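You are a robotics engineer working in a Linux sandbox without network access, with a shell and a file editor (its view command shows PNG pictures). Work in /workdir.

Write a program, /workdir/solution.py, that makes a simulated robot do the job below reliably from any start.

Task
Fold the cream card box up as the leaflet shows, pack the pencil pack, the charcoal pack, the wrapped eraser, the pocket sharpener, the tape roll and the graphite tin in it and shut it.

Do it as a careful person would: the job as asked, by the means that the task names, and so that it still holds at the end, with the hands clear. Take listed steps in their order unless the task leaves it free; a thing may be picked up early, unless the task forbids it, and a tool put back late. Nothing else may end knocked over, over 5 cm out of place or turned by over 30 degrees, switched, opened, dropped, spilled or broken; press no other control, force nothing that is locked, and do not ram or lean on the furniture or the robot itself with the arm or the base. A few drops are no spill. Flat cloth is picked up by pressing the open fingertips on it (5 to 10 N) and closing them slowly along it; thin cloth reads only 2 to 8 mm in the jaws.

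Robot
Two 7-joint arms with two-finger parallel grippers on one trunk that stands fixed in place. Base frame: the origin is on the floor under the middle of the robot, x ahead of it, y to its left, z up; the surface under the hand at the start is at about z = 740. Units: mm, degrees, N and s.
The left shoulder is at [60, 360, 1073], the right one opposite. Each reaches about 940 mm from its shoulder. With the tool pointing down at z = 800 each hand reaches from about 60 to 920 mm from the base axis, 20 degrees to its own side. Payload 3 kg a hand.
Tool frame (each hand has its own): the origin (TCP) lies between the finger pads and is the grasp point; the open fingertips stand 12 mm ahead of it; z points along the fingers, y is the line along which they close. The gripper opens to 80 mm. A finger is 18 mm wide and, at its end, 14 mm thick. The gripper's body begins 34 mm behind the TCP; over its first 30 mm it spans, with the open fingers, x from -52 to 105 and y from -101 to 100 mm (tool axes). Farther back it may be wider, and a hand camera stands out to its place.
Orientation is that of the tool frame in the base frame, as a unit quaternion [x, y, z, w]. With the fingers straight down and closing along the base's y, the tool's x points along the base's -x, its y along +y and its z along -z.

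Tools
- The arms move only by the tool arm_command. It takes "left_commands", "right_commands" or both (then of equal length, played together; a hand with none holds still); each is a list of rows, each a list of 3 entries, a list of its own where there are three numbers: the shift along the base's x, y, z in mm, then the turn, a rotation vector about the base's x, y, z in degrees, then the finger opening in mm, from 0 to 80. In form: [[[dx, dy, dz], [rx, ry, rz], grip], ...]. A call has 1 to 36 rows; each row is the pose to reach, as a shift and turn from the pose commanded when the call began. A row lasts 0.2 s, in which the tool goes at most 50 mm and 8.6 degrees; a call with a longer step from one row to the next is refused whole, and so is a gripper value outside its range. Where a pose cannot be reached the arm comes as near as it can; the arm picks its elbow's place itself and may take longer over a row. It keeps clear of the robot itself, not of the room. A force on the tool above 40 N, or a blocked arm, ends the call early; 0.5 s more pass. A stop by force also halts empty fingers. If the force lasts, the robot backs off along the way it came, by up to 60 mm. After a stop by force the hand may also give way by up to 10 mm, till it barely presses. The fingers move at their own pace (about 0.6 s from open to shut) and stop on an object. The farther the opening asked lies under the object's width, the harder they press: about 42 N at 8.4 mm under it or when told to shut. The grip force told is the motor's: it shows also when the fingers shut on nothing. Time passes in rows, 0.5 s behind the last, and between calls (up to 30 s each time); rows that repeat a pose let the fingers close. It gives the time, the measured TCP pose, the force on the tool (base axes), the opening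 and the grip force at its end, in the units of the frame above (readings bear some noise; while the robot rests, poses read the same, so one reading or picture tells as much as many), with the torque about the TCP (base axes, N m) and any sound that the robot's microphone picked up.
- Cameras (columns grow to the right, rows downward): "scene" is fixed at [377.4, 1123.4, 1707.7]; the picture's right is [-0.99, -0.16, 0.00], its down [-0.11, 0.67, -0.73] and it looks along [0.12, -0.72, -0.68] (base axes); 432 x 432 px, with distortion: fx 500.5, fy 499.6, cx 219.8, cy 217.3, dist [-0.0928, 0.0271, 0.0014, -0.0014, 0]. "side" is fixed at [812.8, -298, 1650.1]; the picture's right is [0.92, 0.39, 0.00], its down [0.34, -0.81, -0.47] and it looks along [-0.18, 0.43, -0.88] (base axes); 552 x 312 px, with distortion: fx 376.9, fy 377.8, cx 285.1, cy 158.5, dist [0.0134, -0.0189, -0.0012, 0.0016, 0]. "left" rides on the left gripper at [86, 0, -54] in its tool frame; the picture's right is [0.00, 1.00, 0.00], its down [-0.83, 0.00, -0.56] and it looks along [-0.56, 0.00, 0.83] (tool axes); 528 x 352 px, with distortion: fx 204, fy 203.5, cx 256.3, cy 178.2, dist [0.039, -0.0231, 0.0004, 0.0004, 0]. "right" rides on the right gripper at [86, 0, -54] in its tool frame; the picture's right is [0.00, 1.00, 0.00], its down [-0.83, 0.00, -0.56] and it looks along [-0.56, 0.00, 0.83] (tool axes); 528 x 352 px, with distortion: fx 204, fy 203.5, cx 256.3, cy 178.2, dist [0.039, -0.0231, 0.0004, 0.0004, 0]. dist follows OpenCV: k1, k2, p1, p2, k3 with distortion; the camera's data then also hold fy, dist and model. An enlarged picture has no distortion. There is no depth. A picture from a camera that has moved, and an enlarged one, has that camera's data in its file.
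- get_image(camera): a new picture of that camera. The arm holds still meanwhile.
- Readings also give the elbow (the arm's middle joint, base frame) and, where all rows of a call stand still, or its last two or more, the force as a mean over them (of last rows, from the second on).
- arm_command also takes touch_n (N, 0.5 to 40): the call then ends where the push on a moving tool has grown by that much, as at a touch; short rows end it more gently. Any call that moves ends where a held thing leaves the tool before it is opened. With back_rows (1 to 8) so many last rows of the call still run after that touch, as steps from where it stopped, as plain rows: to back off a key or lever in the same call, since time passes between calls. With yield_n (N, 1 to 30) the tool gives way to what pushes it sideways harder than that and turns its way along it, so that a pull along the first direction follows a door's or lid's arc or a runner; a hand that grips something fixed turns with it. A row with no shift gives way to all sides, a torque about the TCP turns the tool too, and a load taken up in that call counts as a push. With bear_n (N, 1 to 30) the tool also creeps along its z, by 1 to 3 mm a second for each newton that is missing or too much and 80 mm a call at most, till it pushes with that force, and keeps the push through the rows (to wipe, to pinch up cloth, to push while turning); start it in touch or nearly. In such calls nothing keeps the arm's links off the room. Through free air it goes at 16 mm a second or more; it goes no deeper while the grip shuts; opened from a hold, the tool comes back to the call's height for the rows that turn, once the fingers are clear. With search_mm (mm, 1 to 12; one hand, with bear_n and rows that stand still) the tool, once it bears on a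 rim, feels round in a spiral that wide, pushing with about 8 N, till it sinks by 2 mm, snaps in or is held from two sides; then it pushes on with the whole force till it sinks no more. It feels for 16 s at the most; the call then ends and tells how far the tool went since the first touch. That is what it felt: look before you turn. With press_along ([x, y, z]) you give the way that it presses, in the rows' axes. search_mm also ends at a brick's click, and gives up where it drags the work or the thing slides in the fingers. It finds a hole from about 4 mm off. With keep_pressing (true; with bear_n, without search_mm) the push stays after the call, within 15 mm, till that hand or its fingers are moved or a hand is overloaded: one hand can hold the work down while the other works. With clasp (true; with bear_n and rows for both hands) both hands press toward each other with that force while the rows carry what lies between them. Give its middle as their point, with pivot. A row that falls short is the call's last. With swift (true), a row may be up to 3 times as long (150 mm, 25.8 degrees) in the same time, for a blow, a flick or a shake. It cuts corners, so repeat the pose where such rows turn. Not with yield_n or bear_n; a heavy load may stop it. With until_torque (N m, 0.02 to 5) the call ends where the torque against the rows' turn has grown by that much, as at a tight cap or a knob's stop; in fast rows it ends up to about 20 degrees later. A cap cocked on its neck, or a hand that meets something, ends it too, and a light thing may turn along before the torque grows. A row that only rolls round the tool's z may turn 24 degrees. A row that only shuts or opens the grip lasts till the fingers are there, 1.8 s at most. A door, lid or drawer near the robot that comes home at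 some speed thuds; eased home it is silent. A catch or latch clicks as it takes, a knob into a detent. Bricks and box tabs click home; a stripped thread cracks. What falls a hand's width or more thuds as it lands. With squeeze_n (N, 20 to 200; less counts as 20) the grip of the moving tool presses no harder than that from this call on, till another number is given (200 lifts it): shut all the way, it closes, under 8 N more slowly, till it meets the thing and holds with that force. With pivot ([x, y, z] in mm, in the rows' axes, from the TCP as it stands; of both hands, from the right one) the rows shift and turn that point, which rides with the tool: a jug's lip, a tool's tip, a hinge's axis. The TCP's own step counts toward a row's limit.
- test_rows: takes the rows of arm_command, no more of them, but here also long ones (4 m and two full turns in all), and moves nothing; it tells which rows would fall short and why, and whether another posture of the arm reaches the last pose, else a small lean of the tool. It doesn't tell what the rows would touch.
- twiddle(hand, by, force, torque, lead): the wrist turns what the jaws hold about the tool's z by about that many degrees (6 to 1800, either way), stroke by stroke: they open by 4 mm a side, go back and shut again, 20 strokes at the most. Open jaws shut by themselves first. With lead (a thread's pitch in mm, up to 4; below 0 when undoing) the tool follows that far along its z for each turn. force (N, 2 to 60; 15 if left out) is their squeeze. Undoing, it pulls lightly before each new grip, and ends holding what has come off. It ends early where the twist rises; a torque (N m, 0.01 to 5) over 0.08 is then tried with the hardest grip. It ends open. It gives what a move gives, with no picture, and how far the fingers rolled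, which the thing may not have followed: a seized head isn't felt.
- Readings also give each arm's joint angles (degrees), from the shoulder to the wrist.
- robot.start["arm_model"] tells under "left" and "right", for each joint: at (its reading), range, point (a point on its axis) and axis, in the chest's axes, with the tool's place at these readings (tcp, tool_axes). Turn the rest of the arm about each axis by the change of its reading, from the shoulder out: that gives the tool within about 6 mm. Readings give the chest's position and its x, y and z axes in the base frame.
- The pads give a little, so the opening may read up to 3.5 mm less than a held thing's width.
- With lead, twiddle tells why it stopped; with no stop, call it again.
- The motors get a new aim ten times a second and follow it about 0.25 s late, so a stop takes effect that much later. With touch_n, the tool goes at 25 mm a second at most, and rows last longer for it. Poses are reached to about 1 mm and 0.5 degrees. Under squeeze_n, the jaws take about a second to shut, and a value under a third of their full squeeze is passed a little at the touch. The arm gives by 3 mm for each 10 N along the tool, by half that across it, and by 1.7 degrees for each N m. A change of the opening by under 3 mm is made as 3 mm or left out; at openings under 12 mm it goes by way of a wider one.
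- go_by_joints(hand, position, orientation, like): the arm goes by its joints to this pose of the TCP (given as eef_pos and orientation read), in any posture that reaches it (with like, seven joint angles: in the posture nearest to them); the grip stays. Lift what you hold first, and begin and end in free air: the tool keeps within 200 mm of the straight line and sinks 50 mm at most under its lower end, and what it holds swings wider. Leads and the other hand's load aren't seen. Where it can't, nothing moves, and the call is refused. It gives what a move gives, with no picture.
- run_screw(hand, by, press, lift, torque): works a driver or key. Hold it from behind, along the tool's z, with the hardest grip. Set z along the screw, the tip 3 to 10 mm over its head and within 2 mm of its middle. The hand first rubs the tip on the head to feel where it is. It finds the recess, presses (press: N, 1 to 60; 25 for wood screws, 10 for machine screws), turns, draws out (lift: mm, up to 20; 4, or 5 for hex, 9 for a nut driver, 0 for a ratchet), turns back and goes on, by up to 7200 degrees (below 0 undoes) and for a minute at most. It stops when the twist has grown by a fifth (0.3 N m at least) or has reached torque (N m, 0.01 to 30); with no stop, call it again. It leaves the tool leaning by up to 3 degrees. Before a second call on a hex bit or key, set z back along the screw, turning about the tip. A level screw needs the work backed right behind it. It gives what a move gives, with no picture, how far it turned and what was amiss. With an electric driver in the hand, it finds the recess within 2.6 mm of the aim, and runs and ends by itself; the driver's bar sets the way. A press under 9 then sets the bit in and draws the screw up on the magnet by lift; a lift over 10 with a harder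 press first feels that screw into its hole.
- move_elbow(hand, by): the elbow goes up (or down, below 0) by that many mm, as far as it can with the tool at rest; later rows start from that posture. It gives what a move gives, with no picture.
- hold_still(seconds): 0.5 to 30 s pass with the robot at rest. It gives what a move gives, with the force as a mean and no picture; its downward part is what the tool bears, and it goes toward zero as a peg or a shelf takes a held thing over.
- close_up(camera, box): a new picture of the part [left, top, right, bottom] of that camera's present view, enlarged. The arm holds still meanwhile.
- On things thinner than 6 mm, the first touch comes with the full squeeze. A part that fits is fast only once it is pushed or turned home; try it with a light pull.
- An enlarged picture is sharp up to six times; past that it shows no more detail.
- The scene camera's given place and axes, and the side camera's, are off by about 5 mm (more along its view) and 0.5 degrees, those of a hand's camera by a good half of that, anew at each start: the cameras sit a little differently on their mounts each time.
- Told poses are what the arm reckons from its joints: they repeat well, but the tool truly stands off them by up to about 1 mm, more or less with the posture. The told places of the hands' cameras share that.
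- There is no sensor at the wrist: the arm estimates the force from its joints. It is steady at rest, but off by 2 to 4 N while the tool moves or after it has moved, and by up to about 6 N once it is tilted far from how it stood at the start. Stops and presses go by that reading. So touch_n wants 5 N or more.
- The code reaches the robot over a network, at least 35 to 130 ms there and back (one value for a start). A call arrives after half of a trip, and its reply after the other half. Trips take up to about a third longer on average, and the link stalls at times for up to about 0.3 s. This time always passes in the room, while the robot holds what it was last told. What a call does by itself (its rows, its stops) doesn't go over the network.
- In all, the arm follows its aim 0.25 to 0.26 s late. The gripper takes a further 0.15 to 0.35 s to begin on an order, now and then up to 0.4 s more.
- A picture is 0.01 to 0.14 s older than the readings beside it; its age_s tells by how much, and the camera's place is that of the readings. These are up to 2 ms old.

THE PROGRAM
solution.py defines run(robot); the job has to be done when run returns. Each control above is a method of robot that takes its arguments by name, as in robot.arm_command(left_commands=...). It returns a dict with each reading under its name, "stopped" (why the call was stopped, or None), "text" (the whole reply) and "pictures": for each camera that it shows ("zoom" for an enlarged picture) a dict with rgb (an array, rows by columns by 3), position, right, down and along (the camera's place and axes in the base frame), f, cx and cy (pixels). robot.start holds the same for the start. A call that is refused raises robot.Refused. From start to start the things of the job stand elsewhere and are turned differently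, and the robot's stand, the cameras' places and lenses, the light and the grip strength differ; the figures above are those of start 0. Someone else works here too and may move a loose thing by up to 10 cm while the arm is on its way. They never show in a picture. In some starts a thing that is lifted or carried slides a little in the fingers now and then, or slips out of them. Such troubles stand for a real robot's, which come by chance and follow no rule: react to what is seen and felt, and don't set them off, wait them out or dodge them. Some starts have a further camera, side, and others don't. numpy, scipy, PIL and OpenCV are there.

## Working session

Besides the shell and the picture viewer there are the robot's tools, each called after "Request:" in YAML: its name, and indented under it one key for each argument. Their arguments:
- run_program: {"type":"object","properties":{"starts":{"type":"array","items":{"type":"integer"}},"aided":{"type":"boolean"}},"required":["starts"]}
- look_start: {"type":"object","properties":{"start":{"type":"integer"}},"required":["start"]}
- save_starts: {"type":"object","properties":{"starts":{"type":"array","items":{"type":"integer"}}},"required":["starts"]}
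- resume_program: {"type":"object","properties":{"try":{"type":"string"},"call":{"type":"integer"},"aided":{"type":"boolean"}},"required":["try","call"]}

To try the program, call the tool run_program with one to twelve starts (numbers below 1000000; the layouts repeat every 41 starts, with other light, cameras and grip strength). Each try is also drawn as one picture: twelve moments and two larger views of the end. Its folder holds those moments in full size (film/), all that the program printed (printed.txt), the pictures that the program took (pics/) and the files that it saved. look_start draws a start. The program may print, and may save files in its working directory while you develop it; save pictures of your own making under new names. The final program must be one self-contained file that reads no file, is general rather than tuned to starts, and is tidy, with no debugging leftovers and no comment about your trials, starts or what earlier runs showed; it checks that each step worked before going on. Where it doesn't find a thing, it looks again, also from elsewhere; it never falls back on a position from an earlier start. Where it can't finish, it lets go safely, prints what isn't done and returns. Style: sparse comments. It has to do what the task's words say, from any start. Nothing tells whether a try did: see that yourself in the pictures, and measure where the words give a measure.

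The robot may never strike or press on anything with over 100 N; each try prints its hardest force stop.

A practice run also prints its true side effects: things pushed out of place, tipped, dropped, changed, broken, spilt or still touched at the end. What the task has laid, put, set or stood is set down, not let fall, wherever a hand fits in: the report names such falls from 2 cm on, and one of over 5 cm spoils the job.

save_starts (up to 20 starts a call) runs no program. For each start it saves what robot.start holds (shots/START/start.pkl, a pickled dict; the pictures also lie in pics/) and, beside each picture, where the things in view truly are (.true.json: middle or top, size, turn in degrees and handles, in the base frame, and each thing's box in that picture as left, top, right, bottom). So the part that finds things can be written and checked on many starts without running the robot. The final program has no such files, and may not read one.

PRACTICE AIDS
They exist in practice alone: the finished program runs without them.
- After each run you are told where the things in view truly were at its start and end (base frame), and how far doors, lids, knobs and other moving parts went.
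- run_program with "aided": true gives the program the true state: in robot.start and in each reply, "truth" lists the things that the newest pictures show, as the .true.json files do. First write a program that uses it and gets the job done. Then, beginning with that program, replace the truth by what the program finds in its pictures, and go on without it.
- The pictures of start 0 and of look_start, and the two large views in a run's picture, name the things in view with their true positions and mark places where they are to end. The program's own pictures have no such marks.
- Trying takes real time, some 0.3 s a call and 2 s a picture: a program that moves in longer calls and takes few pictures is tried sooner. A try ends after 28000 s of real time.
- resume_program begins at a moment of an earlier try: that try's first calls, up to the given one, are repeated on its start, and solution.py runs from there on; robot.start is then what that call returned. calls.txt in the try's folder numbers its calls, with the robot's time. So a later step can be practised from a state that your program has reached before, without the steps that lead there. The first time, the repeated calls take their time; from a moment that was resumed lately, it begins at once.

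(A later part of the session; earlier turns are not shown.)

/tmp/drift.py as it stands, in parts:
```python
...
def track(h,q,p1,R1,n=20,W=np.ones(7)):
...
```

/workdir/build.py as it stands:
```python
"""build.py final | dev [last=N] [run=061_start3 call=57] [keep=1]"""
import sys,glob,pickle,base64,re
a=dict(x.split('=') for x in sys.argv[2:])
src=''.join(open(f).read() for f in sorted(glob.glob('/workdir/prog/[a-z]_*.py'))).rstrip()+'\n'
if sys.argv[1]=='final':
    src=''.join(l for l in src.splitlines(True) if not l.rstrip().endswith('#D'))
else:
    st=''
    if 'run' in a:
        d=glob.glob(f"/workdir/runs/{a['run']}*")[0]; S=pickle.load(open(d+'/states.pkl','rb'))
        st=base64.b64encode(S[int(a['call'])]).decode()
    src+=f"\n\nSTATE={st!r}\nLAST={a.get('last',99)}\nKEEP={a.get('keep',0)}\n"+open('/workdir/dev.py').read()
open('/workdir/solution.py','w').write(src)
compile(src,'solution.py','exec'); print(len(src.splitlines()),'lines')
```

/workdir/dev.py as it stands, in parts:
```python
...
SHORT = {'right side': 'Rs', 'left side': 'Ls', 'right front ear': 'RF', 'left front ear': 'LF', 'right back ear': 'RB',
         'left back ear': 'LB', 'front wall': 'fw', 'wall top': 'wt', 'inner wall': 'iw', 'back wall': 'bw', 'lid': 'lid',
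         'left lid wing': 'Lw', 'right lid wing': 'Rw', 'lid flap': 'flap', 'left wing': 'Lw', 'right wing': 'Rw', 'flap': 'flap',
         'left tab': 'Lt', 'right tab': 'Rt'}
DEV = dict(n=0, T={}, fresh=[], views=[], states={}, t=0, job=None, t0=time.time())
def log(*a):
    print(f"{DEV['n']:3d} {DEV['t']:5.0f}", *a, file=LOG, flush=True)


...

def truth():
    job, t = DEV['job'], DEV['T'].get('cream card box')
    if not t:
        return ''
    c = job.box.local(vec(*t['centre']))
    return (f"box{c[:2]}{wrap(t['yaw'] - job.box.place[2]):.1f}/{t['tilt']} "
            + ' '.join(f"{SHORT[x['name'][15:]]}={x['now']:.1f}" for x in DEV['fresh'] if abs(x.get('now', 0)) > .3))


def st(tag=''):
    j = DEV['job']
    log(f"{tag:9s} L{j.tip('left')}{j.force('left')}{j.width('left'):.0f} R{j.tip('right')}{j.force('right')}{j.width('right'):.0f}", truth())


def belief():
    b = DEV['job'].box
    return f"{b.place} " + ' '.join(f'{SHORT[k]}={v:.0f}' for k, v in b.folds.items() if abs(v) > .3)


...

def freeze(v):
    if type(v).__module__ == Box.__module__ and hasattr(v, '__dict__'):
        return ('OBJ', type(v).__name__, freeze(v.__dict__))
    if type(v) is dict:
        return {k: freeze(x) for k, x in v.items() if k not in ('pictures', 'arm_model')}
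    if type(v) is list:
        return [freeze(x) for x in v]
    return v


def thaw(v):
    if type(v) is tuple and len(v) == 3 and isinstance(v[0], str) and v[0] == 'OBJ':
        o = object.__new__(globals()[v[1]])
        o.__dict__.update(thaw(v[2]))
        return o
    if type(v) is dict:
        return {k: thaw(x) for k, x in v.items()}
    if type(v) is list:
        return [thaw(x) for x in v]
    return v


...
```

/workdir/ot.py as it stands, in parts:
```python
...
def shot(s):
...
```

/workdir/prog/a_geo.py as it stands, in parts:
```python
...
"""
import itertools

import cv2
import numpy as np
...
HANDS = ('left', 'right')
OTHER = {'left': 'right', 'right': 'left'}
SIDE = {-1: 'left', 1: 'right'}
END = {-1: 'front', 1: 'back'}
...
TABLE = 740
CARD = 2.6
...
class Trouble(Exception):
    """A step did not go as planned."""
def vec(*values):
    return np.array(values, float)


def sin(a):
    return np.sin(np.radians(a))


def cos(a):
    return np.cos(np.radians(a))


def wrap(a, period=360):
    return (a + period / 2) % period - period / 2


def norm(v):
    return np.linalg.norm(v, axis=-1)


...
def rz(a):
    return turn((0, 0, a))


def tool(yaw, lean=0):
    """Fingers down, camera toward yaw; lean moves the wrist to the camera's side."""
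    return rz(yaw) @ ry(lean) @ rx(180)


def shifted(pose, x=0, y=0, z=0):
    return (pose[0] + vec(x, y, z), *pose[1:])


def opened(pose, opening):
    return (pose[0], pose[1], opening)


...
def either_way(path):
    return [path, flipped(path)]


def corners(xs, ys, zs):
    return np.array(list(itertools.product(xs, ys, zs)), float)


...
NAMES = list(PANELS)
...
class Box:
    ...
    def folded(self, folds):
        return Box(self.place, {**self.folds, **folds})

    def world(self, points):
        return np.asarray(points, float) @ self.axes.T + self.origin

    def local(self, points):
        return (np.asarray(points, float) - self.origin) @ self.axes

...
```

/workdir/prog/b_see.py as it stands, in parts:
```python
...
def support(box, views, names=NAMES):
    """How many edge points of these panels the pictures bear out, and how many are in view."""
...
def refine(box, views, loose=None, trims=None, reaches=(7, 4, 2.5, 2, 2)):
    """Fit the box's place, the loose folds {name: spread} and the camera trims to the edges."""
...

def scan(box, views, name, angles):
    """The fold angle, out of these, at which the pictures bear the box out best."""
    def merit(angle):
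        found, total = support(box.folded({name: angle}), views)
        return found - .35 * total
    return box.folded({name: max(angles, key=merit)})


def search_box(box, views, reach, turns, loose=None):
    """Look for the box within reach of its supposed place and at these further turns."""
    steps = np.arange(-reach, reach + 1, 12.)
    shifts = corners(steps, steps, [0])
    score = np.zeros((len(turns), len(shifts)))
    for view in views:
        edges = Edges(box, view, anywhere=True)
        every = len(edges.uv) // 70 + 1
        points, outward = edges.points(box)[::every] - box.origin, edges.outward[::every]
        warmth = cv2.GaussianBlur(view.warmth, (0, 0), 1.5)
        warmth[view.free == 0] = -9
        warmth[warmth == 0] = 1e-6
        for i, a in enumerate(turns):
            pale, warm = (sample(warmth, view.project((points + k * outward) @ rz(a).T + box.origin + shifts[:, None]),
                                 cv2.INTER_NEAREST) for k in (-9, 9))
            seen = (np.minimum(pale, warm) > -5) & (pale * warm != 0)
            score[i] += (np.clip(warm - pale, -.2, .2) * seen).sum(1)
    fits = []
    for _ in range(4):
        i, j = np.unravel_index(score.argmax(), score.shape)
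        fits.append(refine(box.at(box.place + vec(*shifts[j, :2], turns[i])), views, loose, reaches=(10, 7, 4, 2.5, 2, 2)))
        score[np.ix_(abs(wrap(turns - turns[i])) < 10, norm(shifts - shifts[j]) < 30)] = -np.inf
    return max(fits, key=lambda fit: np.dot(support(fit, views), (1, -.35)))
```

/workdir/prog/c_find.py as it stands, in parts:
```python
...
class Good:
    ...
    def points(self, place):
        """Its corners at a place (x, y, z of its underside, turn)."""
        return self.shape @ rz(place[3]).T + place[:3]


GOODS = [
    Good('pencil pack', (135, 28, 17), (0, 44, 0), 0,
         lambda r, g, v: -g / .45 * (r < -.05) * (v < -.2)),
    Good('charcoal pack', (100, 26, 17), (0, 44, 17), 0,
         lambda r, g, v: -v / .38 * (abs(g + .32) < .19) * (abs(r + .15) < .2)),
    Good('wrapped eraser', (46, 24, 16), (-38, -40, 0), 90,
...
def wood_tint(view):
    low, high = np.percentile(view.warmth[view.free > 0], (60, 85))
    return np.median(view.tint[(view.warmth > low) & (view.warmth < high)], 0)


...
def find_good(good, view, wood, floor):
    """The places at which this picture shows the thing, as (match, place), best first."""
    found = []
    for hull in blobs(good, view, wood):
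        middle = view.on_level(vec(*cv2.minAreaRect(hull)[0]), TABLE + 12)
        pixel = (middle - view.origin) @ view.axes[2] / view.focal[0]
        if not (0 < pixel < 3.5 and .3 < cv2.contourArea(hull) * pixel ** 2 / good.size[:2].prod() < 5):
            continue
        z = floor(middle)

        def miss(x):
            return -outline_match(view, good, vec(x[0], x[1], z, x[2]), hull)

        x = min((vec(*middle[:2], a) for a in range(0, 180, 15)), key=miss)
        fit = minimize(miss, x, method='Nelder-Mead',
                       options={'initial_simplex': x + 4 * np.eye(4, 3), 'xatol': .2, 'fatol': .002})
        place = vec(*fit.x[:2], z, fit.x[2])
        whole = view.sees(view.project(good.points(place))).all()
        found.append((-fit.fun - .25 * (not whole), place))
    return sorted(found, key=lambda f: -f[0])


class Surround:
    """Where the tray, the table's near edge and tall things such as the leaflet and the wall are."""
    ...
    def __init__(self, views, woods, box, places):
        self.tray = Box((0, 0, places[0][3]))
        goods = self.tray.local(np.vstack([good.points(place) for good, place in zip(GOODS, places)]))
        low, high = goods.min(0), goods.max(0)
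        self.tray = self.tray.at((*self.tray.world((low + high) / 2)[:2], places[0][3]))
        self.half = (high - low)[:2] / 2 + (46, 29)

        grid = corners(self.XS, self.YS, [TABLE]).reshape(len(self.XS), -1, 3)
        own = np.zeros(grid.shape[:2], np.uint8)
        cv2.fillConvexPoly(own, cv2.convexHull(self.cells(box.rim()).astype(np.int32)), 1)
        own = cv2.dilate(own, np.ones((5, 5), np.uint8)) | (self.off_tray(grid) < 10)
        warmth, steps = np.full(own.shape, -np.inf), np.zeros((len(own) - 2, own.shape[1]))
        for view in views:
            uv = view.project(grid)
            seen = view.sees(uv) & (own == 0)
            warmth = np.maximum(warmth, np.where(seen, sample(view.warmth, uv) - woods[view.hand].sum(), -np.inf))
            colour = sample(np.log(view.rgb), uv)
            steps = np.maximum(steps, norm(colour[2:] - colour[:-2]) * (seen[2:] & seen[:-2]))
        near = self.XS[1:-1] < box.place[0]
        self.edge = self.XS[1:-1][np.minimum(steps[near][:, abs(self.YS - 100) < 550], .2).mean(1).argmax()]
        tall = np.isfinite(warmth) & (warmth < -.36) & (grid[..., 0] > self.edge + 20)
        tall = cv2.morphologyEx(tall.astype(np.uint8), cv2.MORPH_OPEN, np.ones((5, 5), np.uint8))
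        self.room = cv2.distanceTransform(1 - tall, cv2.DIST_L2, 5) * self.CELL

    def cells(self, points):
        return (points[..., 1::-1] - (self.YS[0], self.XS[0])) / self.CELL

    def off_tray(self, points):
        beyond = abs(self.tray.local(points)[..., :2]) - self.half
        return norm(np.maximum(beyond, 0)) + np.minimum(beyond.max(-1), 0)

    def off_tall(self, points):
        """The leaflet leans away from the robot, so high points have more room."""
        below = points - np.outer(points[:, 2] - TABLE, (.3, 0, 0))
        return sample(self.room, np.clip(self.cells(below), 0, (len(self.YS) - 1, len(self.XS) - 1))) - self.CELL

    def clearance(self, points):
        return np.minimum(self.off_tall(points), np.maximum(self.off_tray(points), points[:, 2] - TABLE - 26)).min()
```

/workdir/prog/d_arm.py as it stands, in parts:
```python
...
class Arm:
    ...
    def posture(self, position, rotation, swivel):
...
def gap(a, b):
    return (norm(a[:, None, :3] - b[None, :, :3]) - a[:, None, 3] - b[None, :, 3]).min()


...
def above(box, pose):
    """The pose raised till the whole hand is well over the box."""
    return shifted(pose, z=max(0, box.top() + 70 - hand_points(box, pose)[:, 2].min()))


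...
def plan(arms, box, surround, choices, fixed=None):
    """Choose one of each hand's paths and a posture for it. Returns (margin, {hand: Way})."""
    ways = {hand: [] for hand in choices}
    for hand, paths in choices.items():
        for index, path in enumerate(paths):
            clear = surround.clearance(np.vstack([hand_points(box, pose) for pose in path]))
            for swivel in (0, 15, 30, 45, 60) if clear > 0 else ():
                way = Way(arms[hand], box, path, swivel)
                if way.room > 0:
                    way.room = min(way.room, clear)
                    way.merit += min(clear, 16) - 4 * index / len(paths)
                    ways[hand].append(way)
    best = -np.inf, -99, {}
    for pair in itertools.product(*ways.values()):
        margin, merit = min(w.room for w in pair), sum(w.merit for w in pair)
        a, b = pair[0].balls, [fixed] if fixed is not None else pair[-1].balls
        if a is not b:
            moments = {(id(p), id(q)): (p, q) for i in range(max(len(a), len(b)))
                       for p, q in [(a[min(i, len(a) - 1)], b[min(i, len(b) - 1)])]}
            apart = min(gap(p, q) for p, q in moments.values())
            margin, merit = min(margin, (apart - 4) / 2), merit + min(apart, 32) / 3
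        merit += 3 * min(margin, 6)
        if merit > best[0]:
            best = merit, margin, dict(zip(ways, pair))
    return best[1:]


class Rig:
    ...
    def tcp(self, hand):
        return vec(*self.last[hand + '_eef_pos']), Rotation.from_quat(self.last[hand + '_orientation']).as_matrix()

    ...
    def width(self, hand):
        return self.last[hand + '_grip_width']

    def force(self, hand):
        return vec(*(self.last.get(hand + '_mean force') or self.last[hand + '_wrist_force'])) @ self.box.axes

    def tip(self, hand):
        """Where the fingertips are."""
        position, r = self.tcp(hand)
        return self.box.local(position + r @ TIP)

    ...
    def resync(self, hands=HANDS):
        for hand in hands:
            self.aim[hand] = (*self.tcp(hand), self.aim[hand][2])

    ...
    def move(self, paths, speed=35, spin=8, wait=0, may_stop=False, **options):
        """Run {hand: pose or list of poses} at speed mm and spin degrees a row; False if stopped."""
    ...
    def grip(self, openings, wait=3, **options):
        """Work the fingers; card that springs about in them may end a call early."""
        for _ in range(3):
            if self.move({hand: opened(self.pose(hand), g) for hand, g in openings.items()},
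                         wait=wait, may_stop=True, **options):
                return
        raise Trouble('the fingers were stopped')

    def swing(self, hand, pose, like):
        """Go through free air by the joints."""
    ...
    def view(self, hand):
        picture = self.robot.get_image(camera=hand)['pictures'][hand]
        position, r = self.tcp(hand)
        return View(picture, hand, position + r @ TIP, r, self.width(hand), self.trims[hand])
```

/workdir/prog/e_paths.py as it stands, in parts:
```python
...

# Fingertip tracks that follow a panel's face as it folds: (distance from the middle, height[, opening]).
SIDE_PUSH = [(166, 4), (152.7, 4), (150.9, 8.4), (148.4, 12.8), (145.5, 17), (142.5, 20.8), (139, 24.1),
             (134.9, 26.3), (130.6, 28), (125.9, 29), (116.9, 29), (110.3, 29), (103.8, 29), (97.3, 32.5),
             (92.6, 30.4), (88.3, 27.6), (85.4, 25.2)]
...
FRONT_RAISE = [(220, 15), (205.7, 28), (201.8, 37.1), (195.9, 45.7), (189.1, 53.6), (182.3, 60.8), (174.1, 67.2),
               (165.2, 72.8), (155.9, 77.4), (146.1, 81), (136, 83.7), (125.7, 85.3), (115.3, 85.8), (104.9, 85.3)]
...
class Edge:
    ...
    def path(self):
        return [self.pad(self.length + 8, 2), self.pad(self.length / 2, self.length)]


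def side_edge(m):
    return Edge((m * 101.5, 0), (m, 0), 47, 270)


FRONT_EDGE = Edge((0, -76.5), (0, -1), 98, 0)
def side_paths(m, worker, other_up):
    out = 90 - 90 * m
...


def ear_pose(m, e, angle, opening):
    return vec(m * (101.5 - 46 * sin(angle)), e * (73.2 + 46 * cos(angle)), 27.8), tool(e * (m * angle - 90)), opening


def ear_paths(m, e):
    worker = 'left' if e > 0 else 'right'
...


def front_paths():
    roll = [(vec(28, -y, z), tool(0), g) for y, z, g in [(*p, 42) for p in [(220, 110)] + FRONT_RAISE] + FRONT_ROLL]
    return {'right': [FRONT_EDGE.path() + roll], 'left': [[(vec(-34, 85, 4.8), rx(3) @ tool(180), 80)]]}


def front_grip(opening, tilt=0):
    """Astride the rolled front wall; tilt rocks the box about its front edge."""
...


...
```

```bash
cd /workdir; cat > prog/f_job.py <<'EOF'
# ---------------------------------------------------------------- looking and getting about

PARKS = {'left': ((420, 540, 1040), 130), 'right': ((430, -330, 1050), 230)}


def places(yaws):
    """Places for the box at these turns, the handiest first."""
    spots = corners((440, 480, 520, 560, 600), (120, 160, 200, 240, 280, 320, 360), yaws)
    return sorted(spots, key=lambda p: norm(p - (520, 190, yaws[0])))


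LID_LEFT, LID_AWAY = places((-15, 0, -28)), places((-90, -75, -105))


class Cell(Rig):
    """The robot with what it knows of the table."""

    def __init__(self, robot):
        super().__init__(robot)
        self.woods, self.places, self.surround = {}, {}, None

    def from_base(self, point, rotation, opening=80):
        return self.box.local(point), self.box.axes.T @ rotation, opening

    def views(self, poses):
        self.move(poses, speed=45, wait=1)
        return [self.view(hand) for hand in poses]

    def survey(self):
        """Find everything, and trim the hands' cameras on the flat blank."""
        views = []
        for lean in (0, -30):
            views += self.views({hand: self.from_base((560, y, 1070), tool(180, lean))
                                 for hand, y in zip(HANDS, (280, -170))})
        self.woods = {view.hand: wood_tint(view) for view in views[:2]}
        self.box = search_box(Box((550, 120, 0)), views, 264, np.arange(-180, 180, 5.))
        x, y, _ = self.box.world((0, 50, 0))
        for yaw, lean in ((35, -35), (-70, -10)):
            views += self.views({hand: self.from_base((min(x, 600), y + 170 * k, 940), tool(180 + k * yaw, lean))
                                 for hand, k in zip(HANDS, (1, -1))})
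        self.box = refine(self.box, views, trims=self.trims)
        log('calibrated', belief(), support(self.box, views), truth())  #D
        if not borne_out(self.box, views):
            raise Trouble('the box was not found')
        views += self.views({'right': self.from_base((500, -260, 1000), tool(180))})
        self.places = {}
        for good in GOODS[2:] + GOODS[:2]:
            near = np.median(list(self.places.values()) or [(520, -230)], 0)[:2]
            if not self.spot(good, views, near):
                raise Trouble(f'the {good.name} was not found')
        self.surround = Surround(views, self.woods, self.box, [self.places[good] for good in GOODS])
        log('surround', self.surround.tray.place, self.surround.half, self.surround.edge, DEV['T'].get('goods tray', {}).get('centre'))  #D

    def look(self, *names):
        """Bring the box's place and these folds up to date. Returns how far the box has moved."""
        before, views = self.box, [self.view(hand) for hand in HANDS]
        box = fit(before, views, names)
        if not borne_out(box, views):
            box = fit(search_box(before, views, 120, np.arange(-40, 41, 5.)), views, names)
        log('  look', belief(box), np.array(support(box, views)), *[np.array(support(box, views, [n])) for n in names], '|', truth(box))  #D
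        if not borne_out(box, views):
            raise Trouble('the box was lost from view')
        self.box = box
        return norm(before.at(box.place).rim() - before.rim()).max()

    def look_over(self):
        """Find the box and all its folds afresh, from both sides."""
        self.go({hand: self.parked(hand) for hand in HANDS})
        views = [self.view(hand) for hand in HANDS]
        x, y, _ = self.box.place
        for k, hand in zip((1, -1), HANDS):
            self.move({hand: self.from_base((min(x, 560), y + 190 * k, 1020), tool(180 - 55 * k))})
            views.append(self.view(hand))
        box = max((fit(box, views, self.box.folds) for box in
                   (self.box, search_box(self.box, views, 180, np.arange(-90, 91, 5.)))), key=lambda b: merit(b, views))
        log('  over', belief(box), np.array(support(box, views)), '|', truth(box))  #D
        if not borne_out(box, views):
            raise Trouble('the box was not found')
        self.box = box

    def floor(self, good, point):
        """The height at which a thing would lie at this point."""
        x, y, _ = self.box.local(point)
        if abs(x) < 101 and -76 < y < 305:
            under = [other.size[2] for other, place in self.places.items()
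                     if other is not good and good.spot[2] and other.covers(place, point)]
            return TABLE + CARD + max(under, default=0)
        return TABLE + (5 if self.surround is None or self.surround.off_tray(point) < 0 else 0)

    def spot(self, good, views, near):
        """Note where the pictures show a thing; False if they don't."""
        found = [(match - norm(place[:2] - near) / 1500, place) for view in views
                 for match, place in find_good(good, view, self.woods[view.hand], lambda p: self.floor(good, p))
                 if match > .6 and not any(other is not good and other.covers(there, place) and place[2] < there[2] + 5
                                           for other, there in self.places.items())]
        if found:
            self.places[good] = max(found, key=lambda f: f[0])[1]
            log('  spot', good.name, self.places[good], f'{max(f[0] for f in found):.2f}', true_good(good, self.places[good]))  #D
        return bool(found)

    def parked(self, hand):
        point, yaw = PARKS[hand]
        pose = self.from_base(point, tool(yaw))
        return pose, self.arms[hand].posture(*self.box.tcp(pose), 15)

    def rise(self, hands=HANDS):
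        low = {hand: goal for hand in hands for goal in [above(self.box, self.pose(hand))]
               if goal[0][2] > self.pose(hand)[0][2] + 5}
        if low:
            self.move(low, speed=30)

    def go(self, goals):
        """Swing the hands to {hand: (pose, joints)}, in an order in which nothing meets."""
        def room(order):
            joints, least = {hand: self.joints(hand) for hand in HANDS}, 25
            for hand, (_, goal) in order:
                other = self.arms[OTHER[hand]].balls(joints[OTHER[hand]], gripper=True)
                for u in np.linspace(.1, 1, 10):
                    balls = self.arms[hand].balls(joints[hand] + u * (goal - joints[hand]), gripper=True)
                    apart = np.minimum(self.surround.off_tall(balls[:, :3]), balls[:, 2] - top) - balls[:, 3]
                    least = min(least, gap(balls, other), apart.min())
                joints[hand] = goal
            return least - 2 * len(order)

        goals = {hand: goal for hand, goal in goals.items() if abs(goal[1] - self.joints(hand)).max() > 2}
        self.rise(goals)
        top, parks = self.box.top(), [(hand, self.parked(hand)) for hand in goals]
        order = max((aside + order for order in itertools.permutations(goals.items()) for count in range(3)
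                     for aside in itertools.permutations(parks, count)), key=room)
        log('  go', [h for h, _ in order], f'{room(order) + 2 * len(order):.0f}')  #D
        for hand, (pose, joints) in order:
            self.swing(hand, pose, joints)

    def best_plan(self, options, box, holder=None):
        """The best of several {hand: paths}; a hand without paths is parked, unless it is the holder."""
        def idle(choices):
            for hand in set(HANDS) - set(choices):
                return self.arms[hand].balls(self.joints(hand) if hand == holder else self.parked(hand)[1])
        return max((plan(self.arms, box, self.surround, choices, idle(choices)) for choices in options),
                   key=lambda p: p[0])

    def stage(self, *options, holder=None):
        """Bring the hands over the start of their paths and see that the box is still there."""
        for _ in range(3):
            margin, ways = self.best_plan(options, self.box, holder)
            log('  stage', f'{margin:.0f}', *[w.joints.round() for w in ways.values()])  #D
            if margin <= 0:
                raise Trouble('the arms have no room')
            self.go({hand: (ways[hand].start, ways[hand].joints) if hand in ways else self.parked(hand)
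                     for hand in HANDS if hand != holder})
            self.move({hand: way.start for hand, way in ways.items()}, wait=1)
            if self.look() < 20:
                return {hand: way.path for hand, way in ways.items()}
        raise Trouble('the box keeps moving')

    def lower(self, poses, **options):
        """Go down to these poses, slowly near the table."""
        self.move({hand: shifted(pose, z=max(0, 55 - pose[0][2])) for hand, pose in poses.items()}, speed=25)
        return self.move(poses, **{'speed': 9, 'wait': 2, **options})

    def press(self, hand, pose, force, bias=(0, 0)):
        """Hold the card down with the fingertips, pushing along it by bias."""
        self.lower({hand: shifted(pose, z=12)})
        idle, aim = self.force(hand), shifted(pose, z=1.5 - force / 3.5)
        for _ in range(4):
            self.move({hand: aim}, speed=4, wait=2)
            error = self.force(hand) - idle + (*bias, -force)
            if abs(error).max() < 3 or self.tip(hand)[2] < -3:
                break
            aim = shifted(aim, *error / (4, 4, 2.5))
        st('press')  #D
        if abs(error[2]) > 8 or self.look() > 12:
            raise Trouble('the box could not be held down')

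    def room_for(self, box):
        """How well clear of other things and of the table's edge the box would lie."""
        rim, base = box.rim(), box.world(corners((-101, 101), (-76, 76), [0]))
        return min(self.surround.clearance(rim), base[:, 0].min() - self.surround.edge + 15, rim[:, 0].min() - 200)

    def settle(self, phases, spots):
        """See that the box lies where there is room for all phases (lists of options), else slide it to a spot."""
        def margin(place, needed):
            least = self.room_for(self.box.at(place)) - 10
            for options in phases:
                if least > needed:
                    least = min(least, self.best_plan(options, self.box.at(place))[0])
            return least

        for _ in range(3):
            best, target = margin(self.box.place, -99), None
            for place in spots if best < 3 else ():
                found = margin(place, max(best, 0))
                if found > max(best, 0) + .5:
                    best, target = found, place
                if best >= 5:
                    break
            log('  settle', f'{best:.1f}', target)  #D
            if target is None:
                return
            self.slide(target)

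    def routes(self, target):
        """Rows of places from the box's present one to the target, the clearest first."""
        start, spin = self.box.place, wrap(target[2] - self.box.place[2])
        rated, now = [], min(self.room_for(self.box), 25)
        for spin in [spin] + [spin - 360 * np.sign(spin)] * (abs(spin) > 110):
            end = vec(*target[:2], start[2] + spin)
            for via in [(start + end) / 2, *corners((450, 520, 590), (120, 220, 320, 420), np.linspace(start[2], end[2], 3))]:
                route = [a + (b - a) * u for a, b in ((start, via), (via, end))
                         for count in [int(norm((b - a) * (1, 1, 4)) / 24) + 1] for u in np.arange(1, count + 1) / count]
                rated.append((min(now, *(self.room_for(self.box.at(p)) for p in route[::2])) - len(route) / 8, route))
        rated.sort(key=lambda r: -r[0])
        log('  routes', [(round(r[0]), len(r[1])) for r in rated[:3]], f'now {now:.0f}')  #D
        return [route for _, route in rated[:6]]

    def slide(self, target):
        """Take the box by a standing wall and slide it over the table."""
        if self.box.folds.get('front wall', 0) > 80:
            grips = [front_grip(30)]
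        else:
            grips = [side_grip(m) for m in SIDE if self.box.folds.get(SIDE[m] + ' side', 0) > 75]
        best = -np.inf, None
        for route in self.routes(target):
            paths = [path for grip in grips for path in either_way(carried(grip, self.box, route))]
            options = [{hand: paths} for hand in HANDS]
            best = max(best, (self.best_plan(options, self.box)[0], options), key=lambda b: b[0])
            if best[0] > 5:
                break
        (hand, path), = self.stage(*best[1]).items()
        self.lower({hand: path[0]}, speed=14)
        self.pinch({hand: 0}, 1, 14)
        self.move({hand: [opened(pose, 0) for pose in path]}, speed=22, spin=6, wait=1)
        self.box = self.box.at(target)
        st('slid')  #D
        self.grip({hand: 30})
        self.rise()
        self.look()

    def pinch(self, openings, least, most, **options):
        self.grip(openings, wait=4, **options)
        if not all(least < self.width(hand) < most for hand in openings):
            raise Trouble('the fingers missed the card')

    def let_go(self):
        """Open the fingers and draw the hands back along them."""
        self.resync()
        self.grip({hand: min(80, max(30, self.width(hand) + 10)) for hand in HANDS}, squeeze_n=200)
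        for hand in sorted(HANDS, key=lambda h: -self.tip(h)[2]):
            pose = self.pose(hand)
            if above(self.box, pose)[0][2] > pose[0][2] + 5:
                self.move({hand: shifted(pose, *pose[1] @ (0, 0, -70))}, speed=10, may_stop=True)
        self.rise()
EOF
cat > prog/g_steps.py <<'EOF'


# ---------------------------------------------------------------- the job

class Job(Cell):
    def fold(self, name):
        return self.box.folds.get(name, 0)

    def expect(self, folds):
        self.box = self.box.folded(folds)

    def verify(self, limits):
        """Look at these folds and see that they lie within their (least, most)."""
        self.look(*limits)
        for name, (least, most) in limits.items():
            if not least <= self.fold(name) <= most:
                raise Trouble(f'the {name} stands at {self.fold(name):.0f} degrees')

    def lift(self, hand, edge, rotation, preloads, top, kept):
        """Bend a flat panel up with a finger's pad; True if the pad kept more than that force on it."""
        def pad(radius, z):
            return edge.pad(radius, z, rotation)

        length = edge.length
        for preload in preloads:
            self.lower({hand: pad(length + 8, 12)})
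            idle = self.force(hand)
            self.move({hand: [pad(length + 6, 2), pad(length + 3, -1)]}, speed=4, wait=2)
            radius = length - preload / 3.2
            for _ in range(3):
                self.move({hand: pad(radius, -1)}, speed=2, wait=2)
                push = (self.force(hand) - idle) @ edge.outward
                if push > preload - 1.5:
                    break
                radius -= (preload - push) / 2.5
            st('pre')  #D
            self.move({hand: [pad((radius - k / 7) * cos(top * k / 10), (radius + 1) * sin(top * k / 10) - 1)
                              for k in range(1, 11)]}, speed=4, wait=8)
            st('lifted')  #D
            held = (self.force(hand) - idle) @ edge.outward > kept
            height = length * sin(top)
            self.move({hand: [pad(length * cos(top / 2) + 2, height * .75), pad(length + 8, height * .7),
                              pad(length + 10, height + 30)]}, speed=10)
            if held:
                return
        raise Trouble('the pad slipped off the edge')

    def side_options(self, m):
        return [side_paths(m, worker, self.fold(SIDE[-m] + ' side') > 45) for worker in HANDS]

    def side_to_do(self):
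        """The side to fold next: one that is begun, else the one with more room."""
        return max((m for m in SIDE if self.fold(SIDE[m] + ' side') < SIDE_REST[0]),
                   key=lambda m: (self.fold(SIDE[m] + ' side') > 10, self.best_plan(self.side_options(m), self.box)[0]),
                   default=None)

    def fold_side(self, count):
        if sum(self.fold(name + ' side') >= SIDE_REST[0] for name in SIDE.values()) >= count:
            return
        m = self.side_to_do()
        name = SIDE[m] + ' side'
        if count > 1:
            self.settle([self.side_options(m)], LID_AWAY)
        paths = self.stage(*self.side_options(m))
        holder, worker = sorted(paths, key=lambda hand: len(paths[hand]))
        (_, pad_rotation, _), _, over, *push = paths[worker]
        push, crease = push[:len(SIDE_PUSH)], push[len(SIDE_PUSH):]
        self.press(holder, paths[holder][0], 30, (7 * m, 0))
        if self.fold(name) < 14:
            self.lift(worker, side_edge(m), pad_rotation, (15, 17, 19), 46, 5)
            self.expect({name: 20})
            self.verify({name: (11, 60)})
        self.move({worker: [over, shifted(push[0], 4 * m, 0, 28)]})
        self.move({worker: push[0]}, speed=8, wait=1)
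        self.move({worker: push}, speed=5, wait=1)
        st('over')  #D
        for pose in crease:
            self.move({worker: shifted(pose, *self.pose(worker)[0] - self.tip(worker))}, speed=3, wait=1)
            if norm(self.force(worker)) > 30:
                break
        self.expect({name: 90, SIDE[m] + ' front ear': -33, SIDE[m] + ' back ear': -33})
        self.move({worker: self.pose(worker)}, wait=20)
        st('held')  #D
        self.move({worker: push[:9:-1] + [shifted(push[9], 14 * m, 0, 40)]}, speed=8)
        self.rise()
        self.verify({name: SIDE_REST, SIDE[m] + ' front ear': (-70, 20), SIDE[m] + ' back ear': (-70, 20)})

    def wall_phases(self, ears):
        return [[front_paths()]] + [[ear_paths(*ear)] for ear in ears]

    def fold_ear(self, m, e):
        name = f'{SIDE[m]} {END[e]} ear'
        if EAR_REST[0] <= self.fold(name) <= EAR_REST[1]:
            return
        self.settle(self.wall_phases(EARS[EARS.index((m, e)):]), LID_LEFT)
        paths = self.stage(ear_paths(m, e))
        holder, worker = sorted(paths, key=lambda hand: len(paths[hand]))
        spin = ear_pose(m, e, -30, 40)[1].T @ paths[worker][0][1]

        def at(angle, opening):
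            point, rotation, _ = ear_pose(m, e, angle, opening)
            return point, rotation @ spin, opening

        self.press(holder, paths[holder][0], 22)
        angle = max(self.fold(name), -35)
        self.move({worker: shifted(at(angle, 40), z=60)})
        self.move({worker: at(angle, 40)}, speed=14)
        self.pinch({worker: 0}, 0.5, 8)
        self.expect({name: 86})
        self.move({worker: [at(a, 0) for a in np.linspace(angle, 152, 24)[1:]]}, spin=8.5, wait=15)
        st('ear')  #D
        self.move({worker: [at(a, 0) for a in (135, 120, 105, 88)]}, spin=8.5, wait=1)
        self.grip({worker: 30})
        self.rise()
        self.verify({name: EAR_REST})

    def roll_front(self):
        self.settle(self.wall_phases([]), LID_LEFT)
        paths = self.stage(front_paths())
        over, *track = paths['right'][2:]
        self.press('left', paths['left'][0], 28, (0, -6))
        if self.fold('front wall') < 14:
            self.lift('right', FRONT_EDGE, FRONT_EDGE.rotation, (12, 12, 13, 14), 60, 2.5)
            self.expect({'front wall': 22, 'wall top': 4})
            self.verify({'front wall': (12, 60)})
        self.move({'right': over}, speed=25)
        self.lower({'right': track[0]}, wait=0)
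        self.move({'right': track[:len(FRONT_RAISE)]}, speed=8)
        self.expect({'front wall': 52, 'wall top': 56, 'inner wall': 40})
        self.move({'right': track[len(FRONT_RAISE):]}, speed=5, wait=3)
        st('rolled')  #D
        astride = opened(shifted(track[-1], y=-2), 0)
        self.move({'right': astride, 'left': shifted(self.pose('left'), z=4)}, speed=3, wait=5)
        st('shut')  #D
        for z in (3, 6, 9, 12):
            if self.width('right') > 11:
                self.move({'right': shifted(astride, z=z)}, speed=3, wait=3, may_stop=True)
                st(f'z{z}')  #D
        if self.width('right') > 11:
            raise Trouble('the inner wall did not go home')
        self.expect({'front wall': 90, 'wall top': 80, 'inner wall': 100})
        self.move({'left': shifted(self.pose('left'), z=12)}, speed=4)
        self.move({'left': shifted(self.pose('left'), 0, 100, 100)})
        self.resync()
        astride, clicks = opened(self.pose('right'), 0), 0
        self.grip({'right': 0}, wait=6, squeeze_n=20)
        for depth in (3, 6, 9, 12, 15, 17):
            self.move({'right': shifted(astride, z=-depth)}, speed=2, wait=3)
            st(f'd{depth}')  #D
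            clicks += self.last['text'].count('click')
            if clicks > 1 or self.force('right')[2] > 31:
                break
        self.move({'right': shifted(astride, z=-3)}, speed=3, wait=1)
        self.grip({'right': 30}, squeeze_n=200)
        self.rise()
        self.verify({'front wall': (84, 96)})
        if not clicks:
            raise Trouble('the tabs did not click')

    def steps(self):
        return [('find the box and the goods', self.survey),
                *[(f'fold side {count}', partial(self.fold_side, count)) for count in (1, 2)],
                *[(f'fold the {SIDE[m]} {END[e]} ear', partial(self.fold_ear, m, e)) for m, e in EARS],
                ('roll the front wall over', self.roll_front)]

    def persist(self, step, tries=4):
        for attempt in range(tries):
            try:
                if attempt and self.surround:
                    self.let_go()
                    self.look_over()
                return step()
            except Trouble as trouble:
                log('!! TROUBLE', trouble); st()  #D
                if attempt == tries - 1:
                    raise
EOF
python3 - <<'EOF'
import re
def sub(f,a,b,n=1):
    s=open(f).read(); assert s.count(a)>=1,(f,a); open(f,'w').write(s.replace(a,b) if n==0 else s.replace(a,b,n))
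sub('prog/a_geo.py','import itertools\n','import itertools\nfrom functools import partial\n')
sub('prog/b_see.py','''def scan(box, views, name, angles):
    """The fold angle, out of these, at which the pictures bear the box out best."""
    def merit(angle):
        found, total = support(box.folded({name: angle}), views)
        return found - .35 * total
    return box.folded({name: max(angles, key=merit)})
''','''def merit(box, views):
    found, total = support(box, views)
    return found - .35 * total


def borne_out(box, views):
    found, total = support(box, views)
    return found > max(25, .45 * total)


def fit(box, views, names=()):
    """Refine the box; the named folds may be far from what is supposed."""
    def spreads():
        return {name: 8 if name in names else 1.5 for name in NAMES if name in names or box.folds.get(name)}

    box = refine(box, views, spreads())
    for name in names:
        angle = box.folds.get(name, 0)
        tries = [angle] + [a for a in range(-60 if 'ear' in name else 0, 121, 4) if abs(a - angle) > 5]
        rated = [merit(box.folded({name: a}), views) - 4 * (a != angle) for a in tries]
        box = box.folded({name: tries[np.argmax(rated)]})
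    return refine(box, views, spreads(), reaches=(4, 2.5, 2)) if names else box
''')
sub('prog/b_see.py','''    return max(fits, key=lambda fit: np.dot(support(fit, views), (1, -.35)))''','''    return max(found, key=lambda b: merit(b, views))''')
sub('prog/b_see.py','    fits = []\n','    found = []\n')
sub('prog/b_see.py','        fits.append(refine','        found.append(refine')
sub('prog/c_find.py','''        return self.shape @ rz(place[3]).T + place[:3]
''','''        return self.shape @ rz(place[3]).T + place[:3]

    def covers(self, place, point):
        return (abs((point[:3] - place[:3]) @ rz(place[3]))[:2] < self.size[:2] / 2).all()
''')
sub('prog/c_find.py','''        fit = minimize(miss, x, method='Nelder-Mead',
                       options={'initial_simplex': x + 4 * np.eye(4, 3), 'xatol': .2, 'fatol': .002})
        place = vec(*fit.x[:2], z, fit.x[2])''','''        best = minimize(miss, x, method='Nelder-Mead',
                        options={'initial_simplex': x + 4 * np.eye(4, 3), 'xatol': .2, 'fatol': .002})
        place = vec(*best.x[:2], z, best.x[2])''')
sub('prog/c_find.py','found.append((-fit.fun','found.append((-best.fun')
sub('prog/e_paths.py','''# Fingertip tracks''','''SIDE_REST, EAR_REST = (86, 100), (76, 102)
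EARS = [(-1, 1), (1, 1), (-1, -1), (1, -1)]

# Fingertip tracks''')
sub('prog/e_paths.py','''def ear_pose(''','''def side_grip(m):
    return vec(m * 101.5, 0, 27.8), tool(270), 44


def carried(grip, box, route):
    """The poses of a hand that takes the box through these places."""
    return [(box.local(there.world(grip[0])), box.axes.T @ there.axes @ grip[1], grip[2])
            for there in [box] + [box.at(place) for place in route]]


def ear_pose(''')
sub('prog/e_paths.py','vec(28, -y, z)','vec(30, -y, z)')
sub('prog/e_paths.py','vec(-34, 85, 4.8)','vec(-48, 85, 4.8)')
sub('prog/d_arm.py','min(margin, (apart - 4) / 2)','min(margin, (apart + 2) / 2 if apart < 12 else (apart - 4) / 2)') if False else None
sub('dev.py','''def truth():
    job, t = DEV['job'], DEV['T'].get('cream card box')
    if not t:
        return ''
    c = job.box.local(vec(*t['centre']))
    return (f"box{c[:2]}{wrap(t['yaw'] - job.box.place[2]):.1f}/{t['tilt']} "''','''def true_good(good, place):
    t = DEV['T'].get(good.name)
    return '' if not t else f"err {place[:3] - vec(*t['centre'][:2], t['foot_top_z'][0])} {wrap(place[3] - t['yaw'], 180):.0f} tilt {t['tilt']}"


def truth(box=None):
    box, t = box or DEV['job'].box, DEV['T'].get('cream card box')
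    if not t:
        return ''
    c = box.local(vec(*t['centre']))
    return (f"box{c[:2]}{wrap(t['yaw'] - box.place[2]):.1f}/{t['tilt']} "''')
sub('dev.py','''def belief():
    b = DEV['job'].box
''','''def belief(b=None):
    b = b or DEV['job'].box
''')
sub('dev.py',"""+ ' '.join(f"{SHORT[x['name'][15:]]}={x['now']:.1f}" for x in DEV['fresh'] if abs(x.get('now', 0)) > .3))""","""+ ' '.join(f"{k}={v:.0f}" for k, v in sorted((SHORT[x['name'][15:]], x['now']) for x in DEV['fresh'] if abs(x.get('now', 0)) > 1)))""")
sub('dev.py',"""' '.join(f'{SHORT[k]}={v:.0f}' for k, v in b.folds.items() if abs(v) > .3)""","""' '.join(f'{k}={v:.0f}' for k, v in sorted((SHORT[k], v) for k, v in b.folds.items() if abs(v) > .3))""")
sub('dev.py','''def freeze(v):
''','''def freeze(v):
    if isinstance(v, Good):
        return ('GOOD', v.name)
''')
sub('dev.py',"return {k: freeze(x) for k, x in v.items() if k not in","return {freeze(k): freeze(x) for k, x in v.items() if k not in")
sub('dev.py','''def thaw(v):
''','''def thaw(v):
    if type(v) is tuple and len(v) == 2 and isinstance(v[0], str) and v[0] == 'GOOD':
        return next(g for g in GOODS if g.name == v[1])
''')
sub('dev.py',"return {k: thaw(x) for k, x in v.items()}","return {thaw(k): thaw(x) for k, x in v.items()}")
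EOF
python3 build.py dev
```

```text
1486 lines
```

```bash
cd /workdir; python3 - <<'EOF'
def sub(f,a,b,n=1):
    s=open(f).read(); assert s.count(a)>=1,(f,a); open(f,'w').write(s.replace(a,b,n))
sub('prog/g_steps.py','''            self.lift(worker, side_edge(m), pad_rotation, (15, 17, 19), 46, 5)
            self.expect({name: 20})
''','''            self.expect({name: 20})
            self.lift(worker, side_edge(m), pad_rotation, (15, 17, 19), 46, 5)
''')
sub('prog/g_steps.py','''            self.lift('right', FRONT_EDGE, FRONT_EDGE.rotation, (12, 12, 13, 14), 60, 2.5)
            self.expect({'front wall': 22, 'wall top': 4})
''','''            self.expect({'front wall': 22, 'wall top': 4})
            self.lift('right', FRONT_EDGE, FRONT_EDGE.rotation, (12, 12, 13, 14), 60, 2.5)
''')
EOF
cat > t3_.py <<'EOF'
from ot import *
# offline planning with true surroundings
def log(*a): print('     ',*a)
class TrueSur(Surround):
    def __init__(s,T,edge):
        t=T['goods tray']; s.tray=Box((*t['centre'][:2],t['yaw'])); s.half=vec(115,140)+3; s.edge=edge
        tall=np.zeros((len(s.XS),len(s.YS)),np.uint8)
        for k,t in T.items():
            if 'leaflet' in k:
                P=Box((*t['centre'][:2],t['yaw'])).world(corners((-1,1),(-1,1),[0])*vec(*t['size'])/2)
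                cv2.fillConvexPoly(tall,cv2.convexHull(s.cells(P).astype(np.int32)),1)
        s.room=cv2.distanceTransform(1-tall,cv2.DIST_L2,5)*s.CELL
class R: pass
def mk(s):
    st,T,V,box=shot(s); r=R(); r.start=st; j=Job(r); j.box=box; j.surround=TrueSur(T,380); return j,T
OPEN={f'{s} {p}':90 for s in SIDE.values() for p in ('side','front ear','back ear')}
def one(s):
    j,T=mk(s); out=[]; t0=time.time()
    def slide(target):
        out.append(np.array(target)); j.box=j.box.at(target)
    j.slide=slide
    j.box=j.box.folded({**OPEN,**{k:-33 for k in OPEN if 'ear' in k}})
    j.settle(j.wall_phases(EARS),LID_LEFT)
    return s,out,[round(j.best_plan(o,j.box)[0]) for o in j.wall_phases(EARS)],round(j.room_for(j.box)),T['goods tray']['centre'][:2],round(time.time()-t0)
if __name__=='__main__':
    from multiprocessing import Pool
    with Pool(2) as P:
        for r in P.imap(one,range(40)): print(*r)
EOF
timeout 560 python3 t3_.py; python3 build.py dev last=3
```

```text
1486 lines/workdir/t3_.py:12: RuntimeWarning: overflow encountered in multiply
  s.room=cv2.distanceTransform(1-tall,cv2.DIST_L2,5)*s.CELL
/workdir/t3_.py:12: RuntimeWarning: overflow encountered in multiply
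  s.room=cv2.distanceTransform(1-tall,cv2.DIST_L2,5)*s.CELL
multiprocessing.pool.RemoteTraceback: 
"""
Traceback (most recent call last):
  File "/workdir/t3_.py", line 24, in one
    return s,out,[round(j.best_plan(o,j.box)[0]) for o in j.wall_phases(EARS)],round(j.room_for(j.box)),T['goods tray']['centre'][:2],round(time.time()-t0)
                                                                               ~~~~~^^^^^^^^^^^^^^^^^^^
ValueError: cannot convert float NaN to integer
"""

The above exception was the direct cause of the following exception:

Traceback (most recent call last):
  File "/workdir/t3_.py", line 28, in <module>
    for r in P.imap(one,range(40)): print(*r)
             ~~~~~~^^^^^^^^^^^^^^^
ValueError: cannot convert float NaN to integer
```

```bash
cd /workdir; sed -i 's/self.room = cv2.distanceTransform(1 - tall, cv2.DIST_L2, 5) \* self.CELL/self.room = np.minimum(cv2.distanceTransform(1 - tall, cv2.DIST_L2, 5), 100) * self.CELL/' prog/c_find.py
python3 - <<'EOF'
from ot import *
st,T,V,box=shot(2)
for k,t in T.items():
    if 'cream' not in k: print(k,t)
EOF
```

```text
pencil pack {'name': 'pencil pack', 'centre': [459.0, -186.0, 753.0], 'size': [135.0, 28.0, 17.0], 'yaw': 105.0, 'tilt': 0, 'foot_top_z': [745.0, 762.0], 'box': [-27, -46, 25, 40]}
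charcoal pack {'name': 'charcoal pack', 'centre': [521.0, -179.0, 753.0], 'size': [100.0, 26.0, 17.0], 'yaw': 105.0, 'tilt': 0, 'foot_top_z': [745.0, 762.0], 'box': [-42, 4, 30, 64]}
wrapped eraser {'name': 'wrapped eraser', 'centre': [590.0, -200.0, 753.0], 'size': [46.0, 24.0, 16.0], 'yaw': 105.0, 'tilt': 0, 'foot_top_z': [745.0, 761.0], 'box': [-20, 73, 25, 103]}
pocket sharpener {'name': 'pocket sharpener', 'centre': [565.0, -108.0, 755.0], 'size': [40.0, 28.0, 20.0], 'yaw': 105.0, 'tilt': 0, 'foot_top_z': [745.0, 765.0], 'box': [28, 50, 77, 83]}
tape roll {'name': 'tape roll', 'centre': [652.0, -184.0, 754.0], 'size': [46.0, 44.0, 18.0], 'yaw': 105.0, 'tilt': 0, 'foot_top_z': [745.0, 763.0], 'box': [14, 112, 57, 145]}
graphite tin {'name': 'graphite tin', 'centre': [627.0, -91.0, 754.0], 'size': [40.0, 40.0, 19.0], 'yaw': 105.0, 'tilt': 0, 'foot_top_z': [745.0, 764.0], 'box': [67, 98, 105, 127]}
goods tray {'name': 'goods tray', 'centre': [551.0, -161.0, 746.0], 'size': [230.0, 280.0, 12.0], 'yaw': 105.0, 'tilt': 0, 'foot_top_z': [740.0, 752.0], 'box': [-68, -71, 147, 165]}
```

```bash
cd /workdir; python3 - <<'EOF'
s=open('t3_.py').read()
a=s.index("        for k,t in T.items():"); b=s.index("        s.room=")
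s=s[:a]+"        tall[s.XS>800]=1\n"+s[b:]
open('t3_.py','w').write(s)
EOF
timeout 570 python3 t3_.py
```

```text
0 [array([480., 280.,   0.])] [1, 1, 12, 10, 14] 14 [516.0, -115.0] 10
1 [array([480., 200.,   0.])] [2, 2, 21, 6, 14] 14 [586.0, -180.0] 7
2 [array([520., 200., -28.])] [1, 10, 3, 14, 4] 30 [551.0, -161.0] 11
3 [array([520., 240., -15.])] [1, 7, 8, 21, 7] 26 [607.0, -150.0] 8
4 [array([480., 200.,   0.])] [2, 2, 21, 6, 14] 14 [480.0, -272.0] 10
5 [array([480., 200.,   0.])] [2, 2, 21, 6, 14] 14 [520.0, -263.0] 10multiprocessing.pool.RemoteTraceback: 
"""
Traceback (most recent call last):
  File "/workdir/t3_.py", line 15, in one
    j,T=mk(s); out=[]; t0=time.time()
        ~~^^^
  File "/workdir/t3_.py", line 12, in mk
    st,T,V,box=shot(s); r=R(); r.start=st; j=Job(r); j.box=box; j.surround=TrueSur(T,380); return j,T
                                                                           ~~~~~~~^^^^^^^
  File "/workdir/t3_.py", line 6, in __init__
    t=T['goods tray']; s.tray=Box((*t['centre'][:2],t['yaw'])); s.half=vec(115,140)+3; s.edge=edge
      ~^^^^^^^^^^^^^^
KeyError: 'goods tray'
"""

The above exception was the direct cause of the following exception:

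Traceback (most recent call last):
  File "/workdir/t3_.py", line 25, in <module>
    for r in P.imap(one,range(40)): print(*r)
             ~~~~~~^^^^^^^^^^^^^^^
KeyError: 'goods tray'
```

```bash
cd /workdir; sed -i 's/vec(-48, 85, 4.8), rx(3) @ tool(180), 80/vec(-46, 85, 5.5), rx(3) @ tool(180, 5), 80/' prog/e_paths.py
python3 - <<'EOF'
s=open('t3_.py').read()
s=s.replace("    j,T=mk(s); out","    if 'goods tray' not in shot(s)[1]: return s,\n    j,T=mk(s); out")
open('t3_.py','w').write(s)
EOF
timeout 570 python3 t3_.py; python3 build.py dev last=3
```

```text
0 [array([520., 280., -15.])] [7, 7, 5, 17, 1] 38 [516.0, -115.0] 8
1 [array([520., 200., -15.])] [7, 6, 13, 17, 12] 38 [586.0, -180.0] 1
2 [array([520., 240., -15.])] [7, 7, 9, 21, 7] 38 [551.0, -161.0] 2
3 [array([520., 240., -15.])] [7, 7, 8, 21, 7] 26 [607.0, -150.0] 1
4 [array([520., 200., -15.])] [7, 6, 13, 17, 12] 38 [480.0, -272.0] 1
5 [array([520., 200., -15.])] [7, 6, 13, 17, 12] 38 [520.0, -263.0] 1
6
7 [array([520., 200., -15.])] [7, 6, 13, 17, 12] 38 [582.0, -273.0] 1
8 [array([520., 200., -15.])] [7, 6, 13, 17, 12] 38 [552.0, -380.0] 1
9 [array([520., 200., -15.])] [7, 6, 13, 17, 12] 38 [578.0, -216.0] 1
10 [array([520., 200., -15.])] [7, 6, 13, 17, 12] 38 [561.0, -229.0] 1
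11 [array([520., 200., -15.])] [7, 6, 13, 17, 12] 38 [629.0, -171.0] 1
12
13 [array([520., 200., -15.])] [7, 6, 13, 17, 12] 38 [662.0, -209.0] 1
14 [array([520., 200., -15.])] [7, 6, 13, 17, 12] 38 [610.0, -163.0] 1
15
16 [array([520., 240., -15.])] [7, 7, 9, 21, 7] 38 [527.0, -179.0] 1
17
18 [array([520., 280., -15.])] [7, 7, 4, 17, 1] 38 [545.0, -152.0] 9
19 [array([520., 200., -15.])] [7, 6, 13, 17, 12] 38 [498.0, -279.0] 1
20 [array([520., 200., -15.])] [7, 6, 13, 17, 12] 38 [659.0, -231.0] 1
21 [array([520., 200., -15.])] [7, 6, 13, 17, 12] 38 [538.0, -319.0] 1
22 [array([520., 200., -15.])] [7, 6, 13, 17, 12] 38 [562.0, -326.0] 1
23 [] [7, 12, 9, 17, 4] 47 [528.0, -214.0] 1
24 [] [-99, 14, -99, 14, -99] -3 [595.0, -114.0] 4
25
26
27
28 [array([520., 200., -15.])] [7, 6, 13, 17, 12] 38 [460.0, -338.0] 1
29 [array([520., 200., -15.])] [7, 6, 13, 17, 12] 38 [486.0, -254.0] 1
30 [array([520., 200., -15.])] [7, 6, 13, 17, 12] 38 [522.0, -360.0] 1
31 [array([520., 200., -15.])] [7, 6, 13, 17, 12] 38 [535.0, -257.0] 1
32 [array([520., 240., -15.])] [7, 7, 8, 21, 7] 38 [589.0, -150.0] 2
33 [] [-99, 8, 17, 16, -99] 64 [562.0, -90.0] 3
34
35 [array([520., 200., -15.])] [5, 6, 13, 17, 12] 38 [649.0, -135.0] 1
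36 [array([520., 240.,   0.])] [7, 8, 19, 14, 14] 54 [523.0, -182.0] 2
37 [array([520., 200., -15.])] [7, 6, 13, 17, 12] 38 [426.0, -181.0] 1
38 [array([520., 240., -15.])] [7, 7, 8, 21, 7] 38 [592.0, -190.0] 2
39 [array([520., 200., -15.])] [7, 6, 13, 17, 12] 38 [522.0, -342.0] 1
1486 lines
```

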